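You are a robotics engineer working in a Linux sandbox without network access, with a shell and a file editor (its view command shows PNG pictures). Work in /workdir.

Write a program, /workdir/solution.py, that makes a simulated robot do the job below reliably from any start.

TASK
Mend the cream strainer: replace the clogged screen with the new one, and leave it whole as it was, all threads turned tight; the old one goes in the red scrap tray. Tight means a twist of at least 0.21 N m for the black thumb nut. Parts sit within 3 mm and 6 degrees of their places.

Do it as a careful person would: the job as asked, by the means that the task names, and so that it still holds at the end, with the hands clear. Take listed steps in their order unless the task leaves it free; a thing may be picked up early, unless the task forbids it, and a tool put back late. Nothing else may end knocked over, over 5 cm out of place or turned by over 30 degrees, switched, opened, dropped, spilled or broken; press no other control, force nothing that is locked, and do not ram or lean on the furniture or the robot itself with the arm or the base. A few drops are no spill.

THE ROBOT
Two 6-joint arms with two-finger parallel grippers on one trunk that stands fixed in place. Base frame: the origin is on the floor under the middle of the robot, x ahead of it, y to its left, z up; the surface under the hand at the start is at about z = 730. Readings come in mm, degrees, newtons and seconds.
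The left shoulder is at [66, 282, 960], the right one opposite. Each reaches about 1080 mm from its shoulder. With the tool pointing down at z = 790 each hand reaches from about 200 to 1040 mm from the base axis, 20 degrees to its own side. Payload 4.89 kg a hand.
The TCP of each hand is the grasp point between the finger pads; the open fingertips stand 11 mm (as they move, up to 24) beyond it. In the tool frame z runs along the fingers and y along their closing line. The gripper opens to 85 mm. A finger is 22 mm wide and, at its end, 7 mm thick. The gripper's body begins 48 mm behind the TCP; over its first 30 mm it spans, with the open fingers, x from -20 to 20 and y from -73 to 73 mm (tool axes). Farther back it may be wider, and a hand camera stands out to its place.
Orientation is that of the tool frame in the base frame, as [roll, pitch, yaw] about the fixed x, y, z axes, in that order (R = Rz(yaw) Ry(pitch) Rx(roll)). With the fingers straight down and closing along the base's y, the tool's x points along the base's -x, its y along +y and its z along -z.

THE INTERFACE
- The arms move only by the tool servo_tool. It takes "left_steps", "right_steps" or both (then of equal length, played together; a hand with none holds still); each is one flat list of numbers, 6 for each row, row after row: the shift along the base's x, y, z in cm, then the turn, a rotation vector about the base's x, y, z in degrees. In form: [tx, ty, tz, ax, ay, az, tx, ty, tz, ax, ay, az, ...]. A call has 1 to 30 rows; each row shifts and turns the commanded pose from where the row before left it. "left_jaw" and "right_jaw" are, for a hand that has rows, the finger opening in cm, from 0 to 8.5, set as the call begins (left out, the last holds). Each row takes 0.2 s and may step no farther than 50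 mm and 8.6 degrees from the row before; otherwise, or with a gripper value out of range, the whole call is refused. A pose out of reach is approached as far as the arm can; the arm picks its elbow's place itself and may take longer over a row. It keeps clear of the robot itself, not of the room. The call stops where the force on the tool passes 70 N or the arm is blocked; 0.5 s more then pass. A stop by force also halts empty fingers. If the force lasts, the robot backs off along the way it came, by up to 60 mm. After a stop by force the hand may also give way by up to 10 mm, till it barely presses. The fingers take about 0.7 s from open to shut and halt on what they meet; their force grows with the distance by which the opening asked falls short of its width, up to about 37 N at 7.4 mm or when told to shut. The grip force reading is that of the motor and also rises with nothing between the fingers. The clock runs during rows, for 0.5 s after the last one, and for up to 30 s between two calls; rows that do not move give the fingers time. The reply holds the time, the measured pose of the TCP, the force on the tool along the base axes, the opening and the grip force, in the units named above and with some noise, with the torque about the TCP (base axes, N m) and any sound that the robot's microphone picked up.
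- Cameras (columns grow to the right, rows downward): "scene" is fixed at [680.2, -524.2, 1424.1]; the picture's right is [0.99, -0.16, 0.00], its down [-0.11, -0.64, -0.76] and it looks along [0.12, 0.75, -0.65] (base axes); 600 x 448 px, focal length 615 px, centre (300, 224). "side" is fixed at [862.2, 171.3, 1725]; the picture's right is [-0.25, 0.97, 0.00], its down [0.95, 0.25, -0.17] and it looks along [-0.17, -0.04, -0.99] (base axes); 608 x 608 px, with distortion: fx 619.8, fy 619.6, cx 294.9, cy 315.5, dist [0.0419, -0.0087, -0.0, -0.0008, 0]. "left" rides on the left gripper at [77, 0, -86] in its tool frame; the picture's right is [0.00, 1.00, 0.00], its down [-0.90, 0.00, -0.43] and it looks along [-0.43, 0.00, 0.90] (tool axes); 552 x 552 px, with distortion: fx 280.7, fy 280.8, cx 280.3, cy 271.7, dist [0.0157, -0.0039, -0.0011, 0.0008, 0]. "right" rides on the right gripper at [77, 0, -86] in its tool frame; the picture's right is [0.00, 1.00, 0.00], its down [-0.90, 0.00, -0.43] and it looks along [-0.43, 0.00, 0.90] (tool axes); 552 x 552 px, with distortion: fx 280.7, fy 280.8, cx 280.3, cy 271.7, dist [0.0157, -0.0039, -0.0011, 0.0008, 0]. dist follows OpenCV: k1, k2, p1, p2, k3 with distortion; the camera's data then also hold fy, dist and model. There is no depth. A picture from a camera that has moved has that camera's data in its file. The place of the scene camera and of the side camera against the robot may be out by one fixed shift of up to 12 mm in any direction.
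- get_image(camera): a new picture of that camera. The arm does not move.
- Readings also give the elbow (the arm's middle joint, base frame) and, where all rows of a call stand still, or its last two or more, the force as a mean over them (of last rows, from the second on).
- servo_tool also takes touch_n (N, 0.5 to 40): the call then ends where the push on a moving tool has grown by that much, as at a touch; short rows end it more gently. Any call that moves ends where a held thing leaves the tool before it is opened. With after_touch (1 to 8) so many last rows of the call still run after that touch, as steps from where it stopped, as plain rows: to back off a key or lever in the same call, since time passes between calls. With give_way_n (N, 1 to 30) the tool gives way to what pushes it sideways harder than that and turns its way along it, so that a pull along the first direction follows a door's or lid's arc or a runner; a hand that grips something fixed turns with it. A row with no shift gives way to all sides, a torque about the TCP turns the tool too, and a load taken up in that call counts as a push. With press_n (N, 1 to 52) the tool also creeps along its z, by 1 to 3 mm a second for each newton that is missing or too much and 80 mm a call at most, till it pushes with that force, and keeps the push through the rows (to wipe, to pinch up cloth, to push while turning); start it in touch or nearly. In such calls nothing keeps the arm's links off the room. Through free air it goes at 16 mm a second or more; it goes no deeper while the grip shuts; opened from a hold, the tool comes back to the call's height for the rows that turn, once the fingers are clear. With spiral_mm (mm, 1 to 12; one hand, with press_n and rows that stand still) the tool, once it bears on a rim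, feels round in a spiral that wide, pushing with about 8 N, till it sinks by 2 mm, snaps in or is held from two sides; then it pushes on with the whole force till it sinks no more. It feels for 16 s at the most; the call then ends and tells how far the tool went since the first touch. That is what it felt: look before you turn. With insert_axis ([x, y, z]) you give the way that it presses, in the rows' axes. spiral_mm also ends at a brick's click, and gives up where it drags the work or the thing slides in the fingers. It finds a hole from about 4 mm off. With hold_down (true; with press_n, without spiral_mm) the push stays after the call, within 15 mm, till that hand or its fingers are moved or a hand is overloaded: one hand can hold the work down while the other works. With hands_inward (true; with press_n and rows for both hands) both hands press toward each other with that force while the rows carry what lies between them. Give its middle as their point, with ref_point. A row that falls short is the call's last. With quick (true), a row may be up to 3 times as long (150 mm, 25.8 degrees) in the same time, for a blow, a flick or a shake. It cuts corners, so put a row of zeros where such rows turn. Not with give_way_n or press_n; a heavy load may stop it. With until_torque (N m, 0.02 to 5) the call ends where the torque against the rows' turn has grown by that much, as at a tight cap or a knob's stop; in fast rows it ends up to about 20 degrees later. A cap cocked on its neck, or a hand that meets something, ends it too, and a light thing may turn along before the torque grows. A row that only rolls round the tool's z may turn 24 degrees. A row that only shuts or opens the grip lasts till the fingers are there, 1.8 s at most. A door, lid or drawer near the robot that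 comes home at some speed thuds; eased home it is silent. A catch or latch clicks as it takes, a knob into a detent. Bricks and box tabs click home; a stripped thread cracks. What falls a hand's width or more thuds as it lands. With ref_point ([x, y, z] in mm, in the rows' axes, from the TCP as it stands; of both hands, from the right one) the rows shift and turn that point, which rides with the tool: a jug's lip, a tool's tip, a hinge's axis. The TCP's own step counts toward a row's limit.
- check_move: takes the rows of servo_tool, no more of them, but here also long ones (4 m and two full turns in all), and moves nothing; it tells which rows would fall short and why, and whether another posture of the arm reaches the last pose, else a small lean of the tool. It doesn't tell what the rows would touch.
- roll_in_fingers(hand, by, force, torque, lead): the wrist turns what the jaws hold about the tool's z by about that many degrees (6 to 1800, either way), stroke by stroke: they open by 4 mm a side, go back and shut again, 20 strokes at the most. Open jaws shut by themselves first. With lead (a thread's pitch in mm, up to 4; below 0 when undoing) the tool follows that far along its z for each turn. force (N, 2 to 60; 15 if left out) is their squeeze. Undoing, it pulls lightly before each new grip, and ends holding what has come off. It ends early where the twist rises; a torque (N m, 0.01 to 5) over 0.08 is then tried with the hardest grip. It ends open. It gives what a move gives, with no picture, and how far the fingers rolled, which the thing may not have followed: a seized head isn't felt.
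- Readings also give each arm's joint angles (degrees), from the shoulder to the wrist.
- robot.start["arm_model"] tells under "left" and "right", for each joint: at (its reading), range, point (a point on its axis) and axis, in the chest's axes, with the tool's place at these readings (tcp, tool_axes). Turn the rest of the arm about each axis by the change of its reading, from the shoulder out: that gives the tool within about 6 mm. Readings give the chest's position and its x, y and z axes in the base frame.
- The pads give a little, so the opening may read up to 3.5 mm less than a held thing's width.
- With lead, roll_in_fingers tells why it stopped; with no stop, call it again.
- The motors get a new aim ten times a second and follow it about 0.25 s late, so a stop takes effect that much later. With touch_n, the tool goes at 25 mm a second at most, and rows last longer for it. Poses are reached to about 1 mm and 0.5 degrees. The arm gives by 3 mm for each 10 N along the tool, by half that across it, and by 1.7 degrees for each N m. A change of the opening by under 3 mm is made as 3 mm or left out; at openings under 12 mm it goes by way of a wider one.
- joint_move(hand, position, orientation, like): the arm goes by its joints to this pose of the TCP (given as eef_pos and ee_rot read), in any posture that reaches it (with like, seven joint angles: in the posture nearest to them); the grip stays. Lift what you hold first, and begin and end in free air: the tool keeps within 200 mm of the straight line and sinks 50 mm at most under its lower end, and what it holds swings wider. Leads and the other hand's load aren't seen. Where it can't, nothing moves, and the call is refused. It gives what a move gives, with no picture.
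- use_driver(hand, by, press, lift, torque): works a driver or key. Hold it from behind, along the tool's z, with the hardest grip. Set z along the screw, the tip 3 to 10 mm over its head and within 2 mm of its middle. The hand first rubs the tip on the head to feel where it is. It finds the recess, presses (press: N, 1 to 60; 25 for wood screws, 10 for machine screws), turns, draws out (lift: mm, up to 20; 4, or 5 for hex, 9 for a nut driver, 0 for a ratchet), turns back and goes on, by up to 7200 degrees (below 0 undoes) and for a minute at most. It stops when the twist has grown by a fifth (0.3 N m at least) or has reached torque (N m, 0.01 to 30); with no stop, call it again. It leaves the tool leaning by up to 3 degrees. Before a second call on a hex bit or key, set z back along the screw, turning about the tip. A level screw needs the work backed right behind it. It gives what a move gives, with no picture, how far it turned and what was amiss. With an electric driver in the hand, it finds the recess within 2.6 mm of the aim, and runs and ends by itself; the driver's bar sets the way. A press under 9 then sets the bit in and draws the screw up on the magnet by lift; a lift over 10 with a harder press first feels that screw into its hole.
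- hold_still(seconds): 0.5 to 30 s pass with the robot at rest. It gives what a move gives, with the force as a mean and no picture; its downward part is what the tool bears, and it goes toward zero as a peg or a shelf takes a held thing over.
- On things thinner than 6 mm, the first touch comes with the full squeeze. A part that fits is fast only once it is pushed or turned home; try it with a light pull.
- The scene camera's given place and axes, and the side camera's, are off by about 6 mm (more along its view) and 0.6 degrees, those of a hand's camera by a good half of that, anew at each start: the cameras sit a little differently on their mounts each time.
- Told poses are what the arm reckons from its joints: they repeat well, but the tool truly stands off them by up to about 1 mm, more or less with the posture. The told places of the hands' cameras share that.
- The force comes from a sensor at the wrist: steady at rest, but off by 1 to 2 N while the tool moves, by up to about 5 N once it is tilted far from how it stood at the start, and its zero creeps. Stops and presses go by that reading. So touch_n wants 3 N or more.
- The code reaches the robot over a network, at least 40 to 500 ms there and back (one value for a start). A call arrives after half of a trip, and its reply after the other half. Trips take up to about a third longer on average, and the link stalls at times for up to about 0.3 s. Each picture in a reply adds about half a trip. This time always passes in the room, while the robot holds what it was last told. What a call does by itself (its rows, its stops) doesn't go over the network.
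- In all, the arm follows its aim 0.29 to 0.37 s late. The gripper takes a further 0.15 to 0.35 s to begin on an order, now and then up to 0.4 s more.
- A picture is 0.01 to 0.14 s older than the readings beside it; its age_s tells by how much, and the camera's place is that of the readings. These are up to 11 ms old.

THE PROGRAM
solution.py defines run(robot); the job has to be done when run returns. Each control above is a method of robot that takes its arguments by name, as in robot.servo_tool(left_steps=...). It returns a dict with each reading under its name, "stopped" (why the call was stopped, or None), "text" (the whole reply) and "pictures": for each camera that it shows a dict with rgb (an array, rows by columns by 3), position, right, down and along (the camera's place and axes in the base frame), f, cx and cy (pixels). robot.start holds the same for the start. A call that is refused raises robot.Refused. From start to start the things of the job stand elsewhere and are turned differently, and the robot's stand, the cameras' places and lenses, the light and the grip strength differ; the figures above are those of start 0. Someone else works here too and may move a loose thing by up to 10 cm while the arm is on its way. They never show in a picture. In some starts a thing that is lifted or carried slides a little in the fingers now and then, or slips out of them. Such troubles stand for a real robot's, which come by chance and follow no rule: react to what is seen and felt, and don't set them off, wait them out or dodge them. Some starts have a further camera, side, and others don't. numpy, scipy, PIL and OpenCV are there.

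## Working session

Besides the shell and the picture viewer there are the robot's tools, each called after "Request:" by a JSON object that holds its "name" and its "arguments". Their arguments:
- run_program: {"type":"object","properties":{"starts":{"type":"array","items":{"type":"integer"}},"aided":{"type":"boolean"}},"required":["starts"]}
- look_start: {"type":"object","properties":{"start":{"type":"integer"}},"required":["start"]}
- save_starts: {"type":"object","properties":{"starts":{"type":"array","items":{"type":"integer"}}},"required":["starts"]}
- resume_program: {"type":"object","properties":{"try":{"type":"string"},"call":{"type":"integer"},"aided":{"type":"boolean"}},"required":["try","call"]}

Start 0 reads:
t: 0.0
left_eef_pos: [646.6, 310.1, 1068.0]
left_ee_rot: [-180.0, 0.0, -180.0]
left_force: [0.0, 0.0, 0.2]
left_moment: [0.0, 0.0, 0.0]
left_opening: 85.2
left_finger_force: 0.0
left_joint angles: [-2.4, 12.9, 0.0, 86.5, 99.4, 90.0, -2.4]
left_elbow: [155.0, 417.1, 1374.1]
right_eef_pos: [632.6, -136.3, 1027.8]
right_ee_rot: [-180.0, 0.0, 180.0]
right_force: [-0.2, -0.3, -0.2]
right_moment: [0.04, -0.03, 0.0]
right_opening: 85.2
right_finger_force: 0.0
right_joint angles: [14.3, 19.8, 0.0, 83.5, 103.3, 90.0, 14.3]
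right_elbow: [197.1, -378.1, 1360.0]
chest position: [-0.1, -0.1, 960.0]
chest axes: [[1.0, -0.0004, 0.0], [0.0004, 1.0, 0.0], [0.0, 0.0, 1.0]]
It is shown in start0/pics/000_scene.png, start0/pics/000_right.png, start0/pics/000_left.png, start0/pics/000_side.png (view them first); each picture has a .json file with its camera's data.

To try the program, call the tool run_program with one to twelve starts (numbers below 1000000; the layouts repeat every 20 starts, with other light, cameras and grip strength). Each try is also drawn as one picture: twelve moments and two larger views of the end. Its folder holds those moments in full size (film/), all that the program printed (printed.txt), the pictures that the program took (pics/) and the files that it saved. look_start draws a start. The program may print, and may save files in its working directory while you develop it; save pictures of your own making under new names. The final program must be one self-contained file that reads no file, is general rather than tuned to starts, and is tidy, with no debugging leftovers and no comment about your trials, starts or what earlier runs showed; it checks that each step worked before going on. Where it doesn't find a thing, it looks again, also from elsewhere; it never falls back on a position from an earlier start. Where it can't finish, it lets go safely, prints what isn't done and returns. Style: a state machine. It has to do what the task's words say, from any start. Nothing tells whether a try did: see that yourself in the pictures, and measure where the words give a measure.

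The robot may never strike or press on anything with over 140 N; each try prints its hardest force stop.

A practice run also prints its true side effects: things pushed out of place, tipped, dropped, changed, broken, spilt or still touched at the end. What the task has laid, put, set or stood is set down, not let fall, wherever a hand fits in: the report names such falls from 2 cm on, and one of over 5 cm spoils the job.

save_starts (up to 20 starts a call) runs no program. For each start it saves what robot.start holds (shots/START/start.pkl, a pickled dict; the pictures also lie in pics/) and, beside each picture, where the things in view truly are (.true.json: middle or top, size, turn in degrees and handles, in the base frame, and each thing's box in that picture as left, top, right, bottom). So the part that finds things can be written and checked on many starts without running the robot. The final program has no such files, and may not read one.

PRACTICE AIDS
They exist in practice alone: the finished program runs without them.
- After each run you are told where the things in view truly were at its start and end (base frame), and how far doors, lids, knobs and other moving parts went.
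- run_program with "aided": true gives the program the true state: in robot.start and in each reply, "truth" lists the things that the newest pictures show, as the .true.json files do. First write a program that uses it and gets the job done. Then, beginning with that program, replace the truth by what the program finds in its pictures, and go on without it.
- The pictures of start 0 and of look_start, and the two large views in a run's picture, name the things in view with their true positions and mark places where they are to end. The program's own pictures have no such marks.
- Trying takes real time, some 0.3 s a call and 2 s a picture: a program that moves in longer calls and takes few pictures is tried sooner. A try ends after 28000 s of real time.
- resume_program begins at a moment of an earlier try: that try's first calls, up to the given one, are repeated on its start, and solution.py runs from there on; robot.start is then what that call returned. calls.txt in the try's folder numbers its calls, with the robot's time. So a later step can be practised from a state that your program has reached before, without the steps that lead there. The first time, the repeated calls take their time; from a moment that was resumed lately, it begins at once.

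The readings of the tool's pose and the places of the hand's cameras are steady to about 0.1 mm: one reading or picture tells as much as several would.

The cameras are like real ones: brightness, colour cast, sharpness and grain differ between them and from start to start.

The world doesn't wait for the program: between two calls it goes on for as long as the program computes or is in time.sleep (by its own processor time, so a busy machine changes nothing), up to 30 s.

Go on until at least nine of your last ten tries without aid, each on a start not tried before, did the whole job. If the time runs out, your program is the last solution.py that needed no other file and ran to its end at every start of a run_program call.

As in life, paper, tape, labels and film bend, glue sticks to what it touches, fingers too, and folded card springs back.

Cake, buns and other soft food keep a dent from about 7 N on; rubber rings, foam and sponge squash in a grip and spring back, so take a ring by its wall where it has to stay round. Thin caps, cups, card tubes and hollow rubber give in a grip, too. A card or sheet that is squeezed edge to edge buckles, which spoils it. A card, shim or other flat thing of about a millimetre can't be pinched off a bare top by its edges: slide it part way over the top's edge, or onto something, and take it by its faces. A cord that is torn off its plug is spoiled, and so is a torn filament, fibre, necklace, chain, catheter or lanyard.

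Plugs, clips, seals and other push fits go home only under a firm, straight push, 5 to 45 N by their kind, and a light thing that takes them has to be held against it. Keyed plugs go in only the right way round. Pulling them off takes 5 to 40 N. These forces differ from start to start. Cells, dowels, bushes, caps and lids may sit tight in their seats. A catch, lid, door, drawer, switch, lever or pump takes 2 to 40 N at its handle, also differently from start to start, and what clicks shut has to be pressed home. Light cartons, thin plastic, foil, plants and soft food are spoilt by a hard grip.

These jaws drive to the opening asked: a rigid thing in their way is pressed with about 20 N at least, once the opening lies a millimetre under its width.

```bash
cd /workdir; ls -laR . | head -60; for f in start0/pics/*.json; do echo $f; cat $f; echo; done; nproc; python3 -c "import cv2, numpy, scipy; print(cv2.__version__, numpy.__version__, scipy.__version__)"
```

```text
.:
total 16
drwxr-xr-x  4 agent agent 4096 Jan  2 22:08 .
drwxr-xr-x 22 root  root  4096 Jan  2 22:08 ..
drwxr-xr-x  2 agent agent 4096 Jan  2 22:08 pics
drwxr-xr-x  3 agent agent 4096 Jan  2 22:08 start0

./pics:
total 8
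drwxr-xr-x 2 agent agent 4096 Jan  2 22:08 .
drwxr-xr-x 4 agent agent 4096 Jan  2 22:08 ..

./start0:
total 12
drwxr-xr-x 3 agent agent 4096 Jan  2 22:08 .
drwxr-xr-x 4 agent agent 4096 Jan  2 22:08 ..
drwxr-xr-x 2 agent agent 4096 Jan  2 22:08 pics

./start0/pics:
total 1692
drwxr-xr-x 2 agent agent   4096 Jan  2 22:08 .
drwxr-xr-x 3 agent agent   4096 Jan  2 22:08 ..
-rw-r--r-- 1 agent agent    272 Jan  1  1970 000_left.json
-rw-r--r-- 1 agent agent 368480 Jan  1  1970 000_left.png
-rw-r--r-- 1 agent agent    269 Jan  1  1970 000_right.json
-rw-r--r-- 1 agent agent 362345 Jan  1  1970 000_right.png
-rw-r--r-- 1 agent agent    197 Jan  1  1970 000_scene.json
-rw-r--r-- 1 agent agent 425957 Jan  1  1970 000_scene.png
-rw-r--r-- 1 agent agent    272 Jan  1  1970 000_side.json
-rw-r--r-- 1 agent agent 547284 Jan  1  1970 000_side.png
start0/pics/000_left.json
{"position": [568.1, 310.9, 1153.5], "right": [0.0002, 1.0, 0.0002], "down": [0.9028, -0.0003, 0.4301], "along": [0.4301, 0.0002, -0.9028], "f": 280.7, "cx": 280.3, "cy": 271.7, "fy": 280.8, "dist": [0.0157, -0.0039, -0.0011, 0.0008, 0], "model": "radial", "age_s": 0.032}
start0/pics/000_right.json
{"position": [555.4, -135.0, 1114.2], "right": [0.0, 1.0, 0.0012], "down": [0.9027, -0.0005, 0.4303], "along": [0.4303, 0.001, -0.9027], "f": 280.7, "cx": 280.3, "cy": 271.7, "fy": 280.8, "dist": [0.0157, -0.0039, -0.0011, 0.0008, 0], "model": "radial", "age_s": 0.029}
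start0/pics/000_scene.json
{"position": [680.2, -524.2, 1424.1], "right": [0.9864, -0.1646, 0.0], "down": [-0.1076, -0.6446, -0.7569], "along": [0.1246, 0.7466, -0.6535], "f": 615.4, "cx": 300.0, "cy": 224.0, "age_s": 0.037}
start0/pics/000_side.json
{"position": [862.2, 171.3, 1725.0], "right": [-0.2528, 0.9675, 0.0], "down": [0.9532, 0.2491, -0.1713], "along": [-0.1658, -0.0433, -0.9852], "f": 619.8, "cx": 294.9, "cy": 315.5, "fy": 619.6, "dist": [0.0419, -0.0087, -0.0, -0.0008, 0], "model": "radial", "age_s": 0.03}
2
4.12.0 2.3.5 1.16.1
```

View /workdir/start0/pics/000_scene.png

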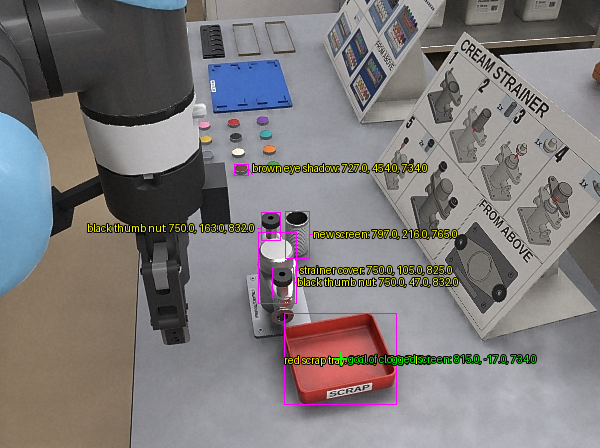

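View /workdir/start0/pics/000_right.png

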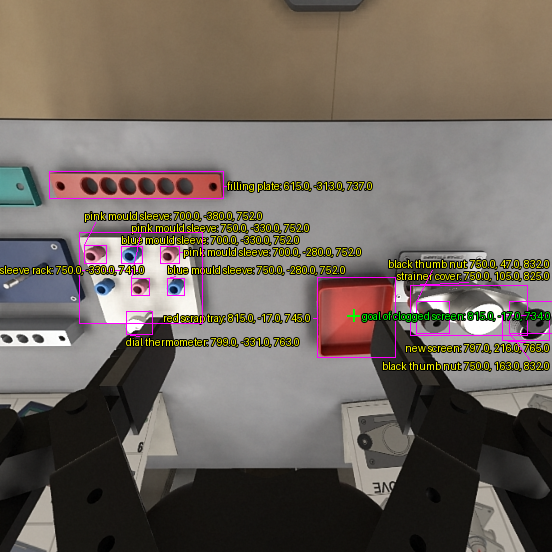

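View /workdir/start0/pics/000_left.png

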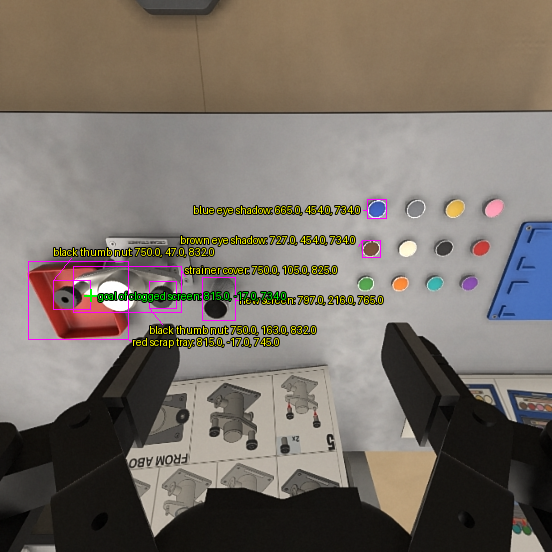

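View /workdir/start0/pics/000_side.png

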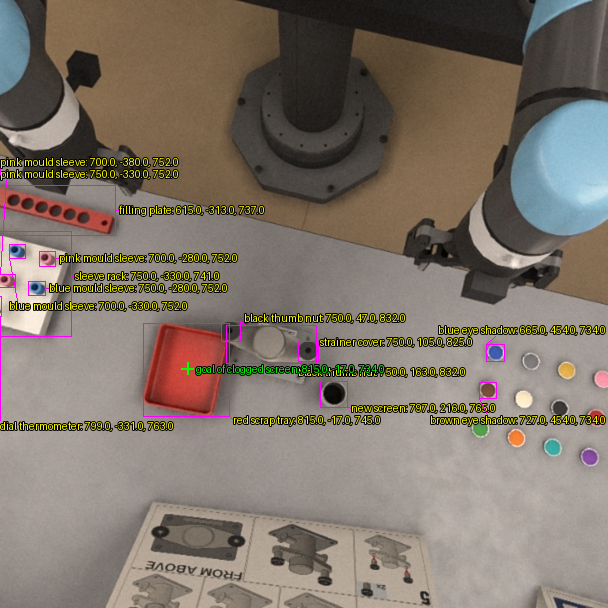

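Request:
{"name": "save_starts", "arguments": {"starts": [0,1,2,3,4,5,6,7,8,9,10,11,12,13,14,15,16,17,18,19]}}

```text
shots/0: start.pkl, pics/000_scene.true.json, pics/000_right.true.json, pics/000_left.true.json, pics/000_side.true.json
shots/1: start.pkl, pics/000_scene.true.json, pics/000_right.true.json, pics/000_left.true.json, pics/000_side.true.json
shots/2: start.pkl, pics/000_scene.true.json, pics/000_right.true.json, pics/000_left.true.json, pics/000_side.true.json
shots/3: start.pkl, pics/000_scene.true.json, pics/000_right.true.json, pics/000_left.true.json, pics/000_side.true.json
shots/4: start.pkl, pics/000_scene.true.json, pics/000_right.true.json, pics/000_left.true.json, pics/000_side.true.json
shots/5: start.pkl, pics/000_scene.true.json, pics/000_right.true.json, pics/000_left.true.json, pics/000_side.true.json
shots/6: start.pkl, pics/000_scene.true.json, pics/000_right.true.json, pics/000_left.true.json, pics/000_side.true.json
shots/7: start.pkl, pics/000_scene.true.json, pics/000_right.true.json, pics/000_left.true.json, pics/000_side.true.json
shots/8: start.pkl, pics/000_scene.true.json, pics/000_right.true.json, pics/000_left.true.json, pics/000_side.true.json
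shots/9: start.pkl, pics/000_scene.true.json, pics/000_right.true.json, pics/000_left.true.json, pics/000_side.true.json
shots/10: start.pkl, pics/000_scene.true.json, pics/000_right.true.json, pics/000_left.true.json, pics/000_side.true.json
shots/11: start.pkl, pics/000_scene.true.json, pics/000_right.true.json, pics/000_left.true.json, pics/000_side.true.json
shots/12: start.pkl, pics/000_scene.true.json, pics/000_right.true.json, pics/000_left.true.json, pics/000_side.true.json
shots/13: start.pkl, pics/000_scene.true.json, pics/000_right.true.json, pics/000_left.true.json, pics/000_side.true.json
shots/14: start.pkl, pics/000_scene.true.json, pics/000_right.true.json, pics/000_left.true.json, pics/000_side.true.json
shots/15: start.pkl, pics/000_scene.true.json, pics/000_right.true.json, pics/000_left.true.json, pics/000_side.true.json
shots/16: start.pkl, pics/000_scene.true.json, pics/000_right.true.json, pics/000_left.true.json, pics/000_side.true.json
shots/17: start.pkl, pics/000_scene.true.json, pics/000_right.true.json, pics/000_left.true.json, pics/000_side.true.json
shots/18: start.pkl, pics/000_scene.true.json, pics/000_right.true.json, pics/000_left.true.json, pics/000_side.true.json
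shots/19: start.pkl, pics/000_scene.true.json, pics/000_right.true.json, pics/000_left.true.json, pics/000_side.true.json
```

```bash
cd /workdir; ls shots/0 shots/0/pics; cat shots/0/pics/000_scene.true.json; echo; cat shots/0/pics/000_left.true.json; echo; python3 -c "
import pickle
s=pickle.load(open('shots/0/start.pkl','rb'))
for k,v in s.items():
    if k!='pictures': print(k, repr(v)[:2500])
for k,v in s['pictures'].items(): print(k, {a:(b if a!='rgb' else b.shape) for a,b in v.items()})
"
```

```text
shots/0:
pics
start.pkl

shots/0/pics:
000_left.json
000_left.png
000_left.true.json
000_right.json
000_right.png
000_right.true.json
000_scene.json
000_scene.png
000_scene.true.json
000_side.json
000_side.png
000_side.true.json
{"time_s": 0.0, "things": [{"name": "new screen", "centre": [797.0, 216.0, 765.0], "size": [37.0, 37.0, 70.0], "yaw": -70.0, "tilt": 0, "foot_top_z": [730.0, 800.0], "box": [285, 211, 309, 258]}, {"name": "strainer cover", "centre": [750.0, 105.0, 825.0], "size": [142.0, 54.0, 34.0], "yaw": -90.0, "tilt": 0, "foot_top_z": [808.0, 842.0], "box": [258, 232, 296, 303]}, {"name": "black thumb nut", "centre": [750.0, 163.0, 832.0], "size": [28.0, 28.0, 36.0], "yaw": -90.0, "tilt": 0, "foot_top_z": [814.0, 850.0], "box": [261, 212, 280, 240]}, {"name": "black thumb nut", "centre": [750.0, 47.0, 832.0], "size": [28.0, 28.0, 36.0], "yaw": -90.0, "tilt": 0, "foot_top_z": [814.0, 850.0], "box": [272, 267, 293, 297]}, {"name": "scrap", "top": [815.0, -17.0, 734.0], "size": [124.0, 104.0], "yaw": 4.0}, {"name": "pink mould sleeve", "centre": [700.0, -280.0, 752.0], "size": [19.0, 19.0, 38.0], "yaw": -90.0, "tilt": 0, "foot_top_z": [733.0, 771.0]}, {"name": "blue mould sleeve", "centre": [750.0, -280.0, 752.0], "size": [19.0, 19.0, 38.0], "yaw": -90.0, "tilt":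 0, "foot_top_z": [733.0, 771.0]}, {"name": "filling plate", "centre": [615.0, -313.0, 737.0], "size": [212.0, 30.0, 14.0], "yaw": -90.0, "tilt": 0, "foot_top_z": [730.0, 744.0]}, {"name": "blue mould sleeve", "centre": [700.0, -330.0, 752.0], "size": [19.0, 19.0, 38.0], "yaw": -90.0, "tilt": 0, "foot_top_z": [733.0, 771.0]}, {"name": "dial thermometer", "centre": [799.0, -331.0, 763.0], "size": [30.0, 30.0, 60.0], "yaw": -90.0, "tilt": 3, "foot_top_z": [732.0, 794.0]}, {"name": "pink mould sleeve", "centre": [750.0, -330.0, 752.0], "size": [19.0, 19.0, 38.0], "yaw": -90.0, "tilt": 0, "foot_top_z": [733.0, 771.0]}, {"name": "red scrap tray", "centre": [815.0, -17.0, 745.0], "size": [130.0, 110.0, 30.0], "yaw": 4.0, "tilt": 0, "foot_top_z": [730.0, 760.0], "box": [284, 313, 396, 404]}, {"name": "blue eye shadow", "centre": [665.0, 454.0, 734.0], "size": [26.0, 26.0, 8.0], "yaw": -90.0, "tilt": 0, "foot_top_z": [730.0, 738.0]}, {"name": "sleeve rack", "centre": [750.0, -330.0, 741.0], "size": [144.0, 140.0, 22.0], "yaw": -90.0, "tilt": 0, "foot_top_z": [730.0, 752.0]}, {"name": "brown eye shadow", "centre": [727.0, 454.0, 734.0], "size": [26.0, 26.0, 8.0], "yaw": -90.0, "tilt": 0, "foot_top_z": [730.0, 738.0], "box": [234, 164, 248, 175]}, {"name": "pink mould sleeve", "centre": [700.0, -380.0, 752.0], "size": [19.0, 19.0, 38.0], "yaw": -90.0, "tilt": 0, "foot_top_z": [733.0, 771.0]}]}
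{"time_s": 0.0, "things": [{"name": "new screen", "centre": [797.0, 216.0, 765.0], "size": [37.0, 37.0, 70.0], "yaw": -70.0, "tilt": 0, "foot_top_z": [730.0, 800.0], "box": [202, 277, 235, 320]}, {"name": "strainer cover", "centre": [750.0, 105.0, 825.0], "size": [142.0, 54.0, 34.0], "yaw": -90.0, "tilt": 0, "foot_top_z": [808.0, 842.0], "box": [73, 266, 181, 312]}, {"name": "black thumb nut", "centre": [750.0, 163.0, 832.0], "size": [28.0, 28.0, 36.0], "yaw": -90.0, "tilt": 0, "foot_top_z": [814.0, 850.0], "box": [149, 281, 176, 308]}, {"name": "black thumb nut", "centre": [750.0, 47.0, 832.0], "size": [28.0, 28.0, 36.0], "yaw": -90.0, "tilt": 0, "foot_top_z": [814.0, 850.0], "box": [53, 280, 90, 309]}, {"name": "scrap", "top": [815.0, -17.0, 734.0], "size": [124.0, 104.0], "yaw": 4.0}, {"name": "pink mould sleeve", "centre": [700.0, -280.0, 752.0], "size": [19.0, 19.0, 38.0], "yaw": -90.0, "tilt": 0, "foot_top_z": [733.0, 771.0]}, {"name": "blue mould sleeve", "centre": [750.0, -280.0, 752.0], "size": [19.0, 19.0, 38.0], "yaw": -90.0, "tilt": 0, "foot_top_z": [733.0, 771.0]}, {"name": "filling plate", "centre": [615.0, -313.0, 737.0], "size": [212.0, 30.0, 14.0], "yaw": -90.0, "tilt": 0, "foot_top_z": [730.0, 744.0]}, {"name": "blue mould sleeve", "centre": [700.0, -330.0, 752.0], "size": [19.0, 19.0, 38.0], "yaw": -90.0, "tilt": 0, "foot_top_z": [733.0, 771.0]}, {"name": "dial thermometer", "centre": [799.0, -331.0, 763.0], "size": [30.0, 30.0, 60.0], "yaw": -90.0, "tilt": 3, "foot_top_z": [732.0, 794.0]}, {"name": "pink mould sleeve", "centre": [750.0, -330.0, 752.0], "size": [19.0, 19.0, 38.0], "yaw": -90.0, "tilt": 0, "foot_top_z": [733.0, 771.0]}, {"name": "red scrap tray", "centre": [815.0, -17.0, 745.0], "size": [130.0, 110.0, 30.0], "yaw": 4.0, "tilt": 0, "foot_top_z":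 [730.0, 760.0], "box": [28, 261, 128, 339]}, {"name": "blue eye shadow", "centre": [665.0, 454.0, 734.0], "size": [26.0, 26.0, 8.0], "yaw": -90.0, "tilt": 0, "foot_top_z": [730.0, 738.0], "box": [367, 199, 386, 218]}, {"name": "sleeve rack", "centre": [750.0, -330.0, 741.0], "size": [144.0, 140.0, 22.0], "yaw": -90.0, "tilt": 0, "foot_top_z": [730.0, 752.0]}, {"name": "brown eye shadow", "centre": [727.0, 454.0, 734.0], "size": [26.0, 26.0, 8.0], "yaw": -90.0, "tilt": 0, "foot_top_z": [730.0, 738.0], "box": [362, 240, 380, 257]}, {"name": "pink mould sleeve", "centre": [700.0, -380.0, 752.0], "size": [19.0, 19.0, 38.0], "yaw": -90.0, "tilt": 0, "foot_top_z": [733.0, 771.0]}]}
stopped None
text 't: 0.0\nleft_eef_pos: [646.6, 310.1, 1068.0]\nleft_ee_rot: [-180.0, 0.0, -180.0]\nleft_force: [0.0, 0.0, 0.2]\nleft_moment: [0.0, 0.0, 0.0]\nleft_opening: 85.2\nleft_finger_force: 0.0\nleft_joint angles: [-2.4, 12.9, 0.0, 86.5, 99.4, 90.0, -2.4]\nleft_elbow: [155.0, 417.1, 1374.1]\nright_eef_pos: [632.6, -136.3, 1027.8]\nright_ee_rot: [-180.0, 0.0, 180.0]\nright_force: [-0.2, -0.3, -0.2]\nright_moment: [0.04, -0.03, 0.0]\nright_opening: 85.2\nright_finger_force: 0.0\nright_joint angles: [14.3, 19.8, 0.0, 83.5, 103.3, 90.0, 14.3]\nright_elbow: [197.1, -378.1, 1360.0]\nchest position: [-0.1, -0.1, 960.0]\nchest axes: [[1.0, -0.0004, 0.0], [0.0004, 1.0, 0.0], [0.0, 0.0, 1.0]]'
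t 0.0
left_eef_pos [646.6, 310.1, 1068.0]
left_ee_rot [-180.0, 0.0, -180.0]
left_force [0.0, 0.0, 0.2]
left_moment [0.0, 0.0, 0.0]
left_opening 85.2
left_finger_force 0.0
left_joint angles [-2.4, 12.9, 0.0, 86.5, 99.4, 90.0, -2.4]
left_elbow [155.0, 417.1, 1374.1]
right_eef_pos [632.6, -136.3, 1027.8]
right_ee_rot [-180.0, 0.0, 180.0]
right_force [-0.2, -0.3, -0.2]
right_moment [0.04, -0.03, 0.0]
right_opening 85.2
right_finger_force 0.0
right_joint angles [14.3, 19.8, 0.0, 83.5, 103.3, 90.0, 14.3]
right_elbow [197.1, -378.1, 1360.0]
chest position [-0.1, -0.1, 960.0]
chest axes [[1.0, -0.0004, 0.0], [0.0004, 1.0, 0.0], [0.0, 0.0, 1.0]]
arm_model {'left': {'at': [-2.39, 12.89, 0.01, 86.53, 99.39, 89.97, -2.41], 'range': [[-170.0, 170.0], [-95.0, 112.0], [0.0, 0.0], [2.0, 164.0], [-66.0, 273.0], [-170.0, 170.0], [-175.0, 175.0]], 'point': [[60.0, 420.0, 0.0], [65.8, 282.1, 0.0], [65.8, 282.1, 0.0], [155.0, 417.0, 414.3], [541.4, 433.1, 350.1], [546.7, 306.2, 350.1], [646.6, 310.4, 250.1]], 'axis': [[0.0, 0.0, -1.0], [-0.0418, 0.9991, 0.0], [0.0, 0.0, 0.0], [-0.0418, 0.9991, 0.0], [0.0418, -0.9991, 0.0], [0.9991, 0.0418, -0.0004], [0.0004, 0.0006, 1.0]], 'slides': [False, False, False, False, False, False, False], 'tcp': [646.5, 310.3, 108.1], 'tool_axes': [[-1.0, 0.0003, 0.0004], [0.0003, 1.0, -0.0006], [-0.0004, -0.0006, -1.0]]}, 'right': {'at': [14.27, 19.75, 0.0, 83.54, 103.27, 89.97, 14.28], 'range': [[-170.0, 170.0], [-95.0, 112.0], [0.0, 0.0], [2.0, 164.0], [-66.0, 273.0], [-170.0, 170.0], [-175.0, 175.0]], 'point': [[60.0, -420.0, 0.0], [26.0, -286.3, 0.0], [26.0, -286.3, 0.0], [197.5, -377.8, 400.0], [567.2, -283.7, 309.9], [535.9, -160.7, 309.9], [632.7, -136.0, 209.9]], 'axis': [[0.0, 0.0, 1.0], [-0.2466, 0.9691, 0.0], [0.0, 0.0, 0.0], [-0.2466, 0.9691, 0.0], [0.2466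, -0.9691, 0.0], [-0.9691, -0.2466, 0.0003], [-0.0004, 0.0004, -1.0]], 'slides': [False, False, False, False, False, False, False], 'tcp': [632.7, -135.9, 67.8], 'tool_axes': [[-1.0, 0.0002, 0.0004], [0.0002, 1.0, 0.0004], [-0.0004, 0.0004, -1.0]]}}
scene {'position': array([ 680.2, -524.2, 1424.1]), 'right': array([ 0.9864, -0.1646,  0.    ]), 'down': array([-0.1076, -0.6446, -0.7569]), 'along': array([ 0.1246,  0.7466, -0.6535]), 'f': 615.4, 'cx': 300.0, 'cy': 224.0, 'age_s': 0.037, 'rgb': (448, 600, 3)}
right {'position': array([ 555.4, -135. , 1114.2]), 'right': array([0.    , 1.    , 0.0012]), 'down': array([ 9.027e-01, -5.000e-04,  4.303e-01]), 'along': array([ 0.4303,  0.001 , -0.9027]), 'f': 280.7, 'cx': 280.3, 'cy': 271.7, 'fy': 280.8, 'dist': array([ 0.0157, -0.0039, -0.0011,  0.0008,  0.    ]), 'model': 'radial', 'age_s': 0.029, 'rgb': (552, 552, 3)}
left {'position': array([ 568.1,  310.9, 1153.5]), 'right': array([2.e-04, 1.e+00, 2.e-04]), 'down': array([ 9.028e-01, -3.000e-04,  4.301e-01]), 'along': array([ 4.301e-01,  2.000e-04, -9.028e-01]), 'f': 280.7, 'cx': 280.3, 'cy': 271.7, 'fy': 280.8, 'dist': array([ 0.0157, -0.0039, -0.0011,  0.0008,  0.    ]), 'model': 'radial', 'age_s': 0.032, 'rgb': (552, 552, 3)}
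side {'position': array([ 862.2,  171.3, 1725. ]), 'right': array([-0.2528,  0.9675,  0.    ]), 'down': array([ 0.9532,  0.2491, -0.1713]), 'along': array([-0.1658, -0.0433, -0.9852]), 'f': 619.8, 'cx': 294.9, 'cy': 315.5, 'fy': 619.6, 'dist': array([ 0.0419, -0.0087, -0.    , -0.0008,  0.    ]), 'model': 'radial', 'age_s': 0.03, 'rgb': (608, 608, 3)}
```

```bash
cd /workdir; mkdir -p tmp; python3 -c "
import pickle,cv2,numpy as np
ims=[]
for i in range(20):
    s=pickle.load(open(f'shots/{i}/start.pkl','rb'))
    im=s['pictures']['scene']['rgb'][:,:,::-1].copy()
    print(i, list(s['pictures']), im.shape, s['left_eef_pos'], s['right_eef_pos'], s['pictures']['scene']['position'])
    im=cv2.resize(im,(600,448))
    cv2.putText(im,str(i),(10,30),0,1,(0,255,255),2)
    ims.append(im)
for k in range(0,20,10):
    a=ims[k:k+10]+[np.zeros_like(ims[0])]*2
    cv2.imwrite(f'tmp/sc{k}.png',np.vstack([np.hstack(a[r*3:r*3+3]) for r in range(4)]))
"
```

```text
0 ['scene', 'right', 'left', 'side'] (448, 600, 3) [646.6, 310.1, 1068.0] [632.6, -136.3, 1027.8] [ 680.2 -524.2 1424.1]
1 ['scene', 'right', 'left', 'side'] (448, 600, 3) [509.0, 235.3, 1125.8] [575.8, -309.0, 1099.2] [ 312.  -986.1 1498.2]
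2 ['scene', 'right', 'left', 'side'] (448, 600, 3) [603.7, 236.3, 1046.4] [533.9, -278.9, 1090.9] [ 938.5 -437.  1552.9]
3 ['scene', 'right', 'left', 'side'] (448, 600, 3) [651.5, 244.3, 1033.8] [649.4, -413.4, 1029.8] [1199.8  -61.5 1455.4]
4 ['scene', 'right', 'left', 'side'] (448, 600, 3) [660.8, 309.9, 1061.7] [538.5, -154.6, 1058.5] [1317.8    9.6 1412.6]
5 ['scene', 'right', 'left', 'side'] (448, 600, 3) [524.3, 198.1, 1129.7] [514.3, -221.1, 1133.5] [ 300.   921.8 1546.3]
6 ['scene', 'right', 'left', 'side'] (448, 600, 3) [517.9, 215.1, 1125.3] [571.2, -203.6, 1043.4] [ 552.4  623.9 1535.1]
7 ['scene', 'right', 'left', 'side'] (448, 600, 3) [521.8, 203.1, 1111.5] [572.5, -328.1, 1046.0] [ 594.5 -586.5 1544. ]
8 ['scene', 'right', 'left', 'side'] (448, 600, 3) [531.8, 177.1, 1080.9] [523.1, -201.1, 1048.7] [ 529.5  788.3 1770.3]
9 ['scene', 'right', 'left', 'side'] (448, 600, 3) [577.2, 207.4, 1129.1] [576.9, -198.7, 1067.5] [ 309.9  939.4 1501.5]
10 ['scene', 'right', 'left', 'side'] (448, 600, 3) [517.7, 214.3, 1131.6] [688.0, -284.0, 1028.7] [ 273.2  218.2 1566.7]
11 ['scene', 'right', 'left', 'side'] (448, 600, 3) [558.4, 203.6, 1103.4] [522.9, -202.9, 1093.1] [ 601.7 -624.6 1424.1]
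12 ['scene', 'right', 'left', 'side'] (448, 600, 3) [509.1, 234.3, 1094.8] [611.2, -251.6, 1121.4] [ 393.6 -646.2 1385.8]
13 ['scene', 'right', 'left', 'side'] (448, 600, 3) [615.7, 264.3, 1125.3] [485.0, -281.0, 1100.3] [-337.5 -948.6 1806.9]
14 ['scene', 'right', 'left', 'side'] (448, 600, 3) [528.6, 306.7, 1058.0] [533.4, -172.7, 1132.6] [ 331.   938.9 1699.9]
15 ['scene', 'right', 'left', 'side'] (448, 600, 3) [594.8, 277.0, 1077.6] [619.5, -229.2, 1095.3] [ 508.2 -693.5 1417.6]
16 ['scene', 'right', 'left', 'side'] (448, 600, 3) [552.1, 288.2, 1082.8] [526.6, -191.0, 1094.6] [ 568.9  708.9 1325.4]
17 ['scene', 'right', 'left', 'side'] (448, 600, 3) [498.0, 358.9, 1036.9] [545.7, -127.2, 1047.7] [ 441.5  553.2 1513.3]
18 ['scene', 'right', 'left', 'side'] (448, 600, 3) [509.3, 236.1, 1051.4] [580.8, -280.6, 1101.4] [ 194.  -371.2 1567.3]
19 ['scene', 'right', 'left', 'side'] (448, 600, 3) [648.9, 397.5, 1088.9] [640.5, -271.8, 1049.3] [ 368.8  748.2 1340.2]
```

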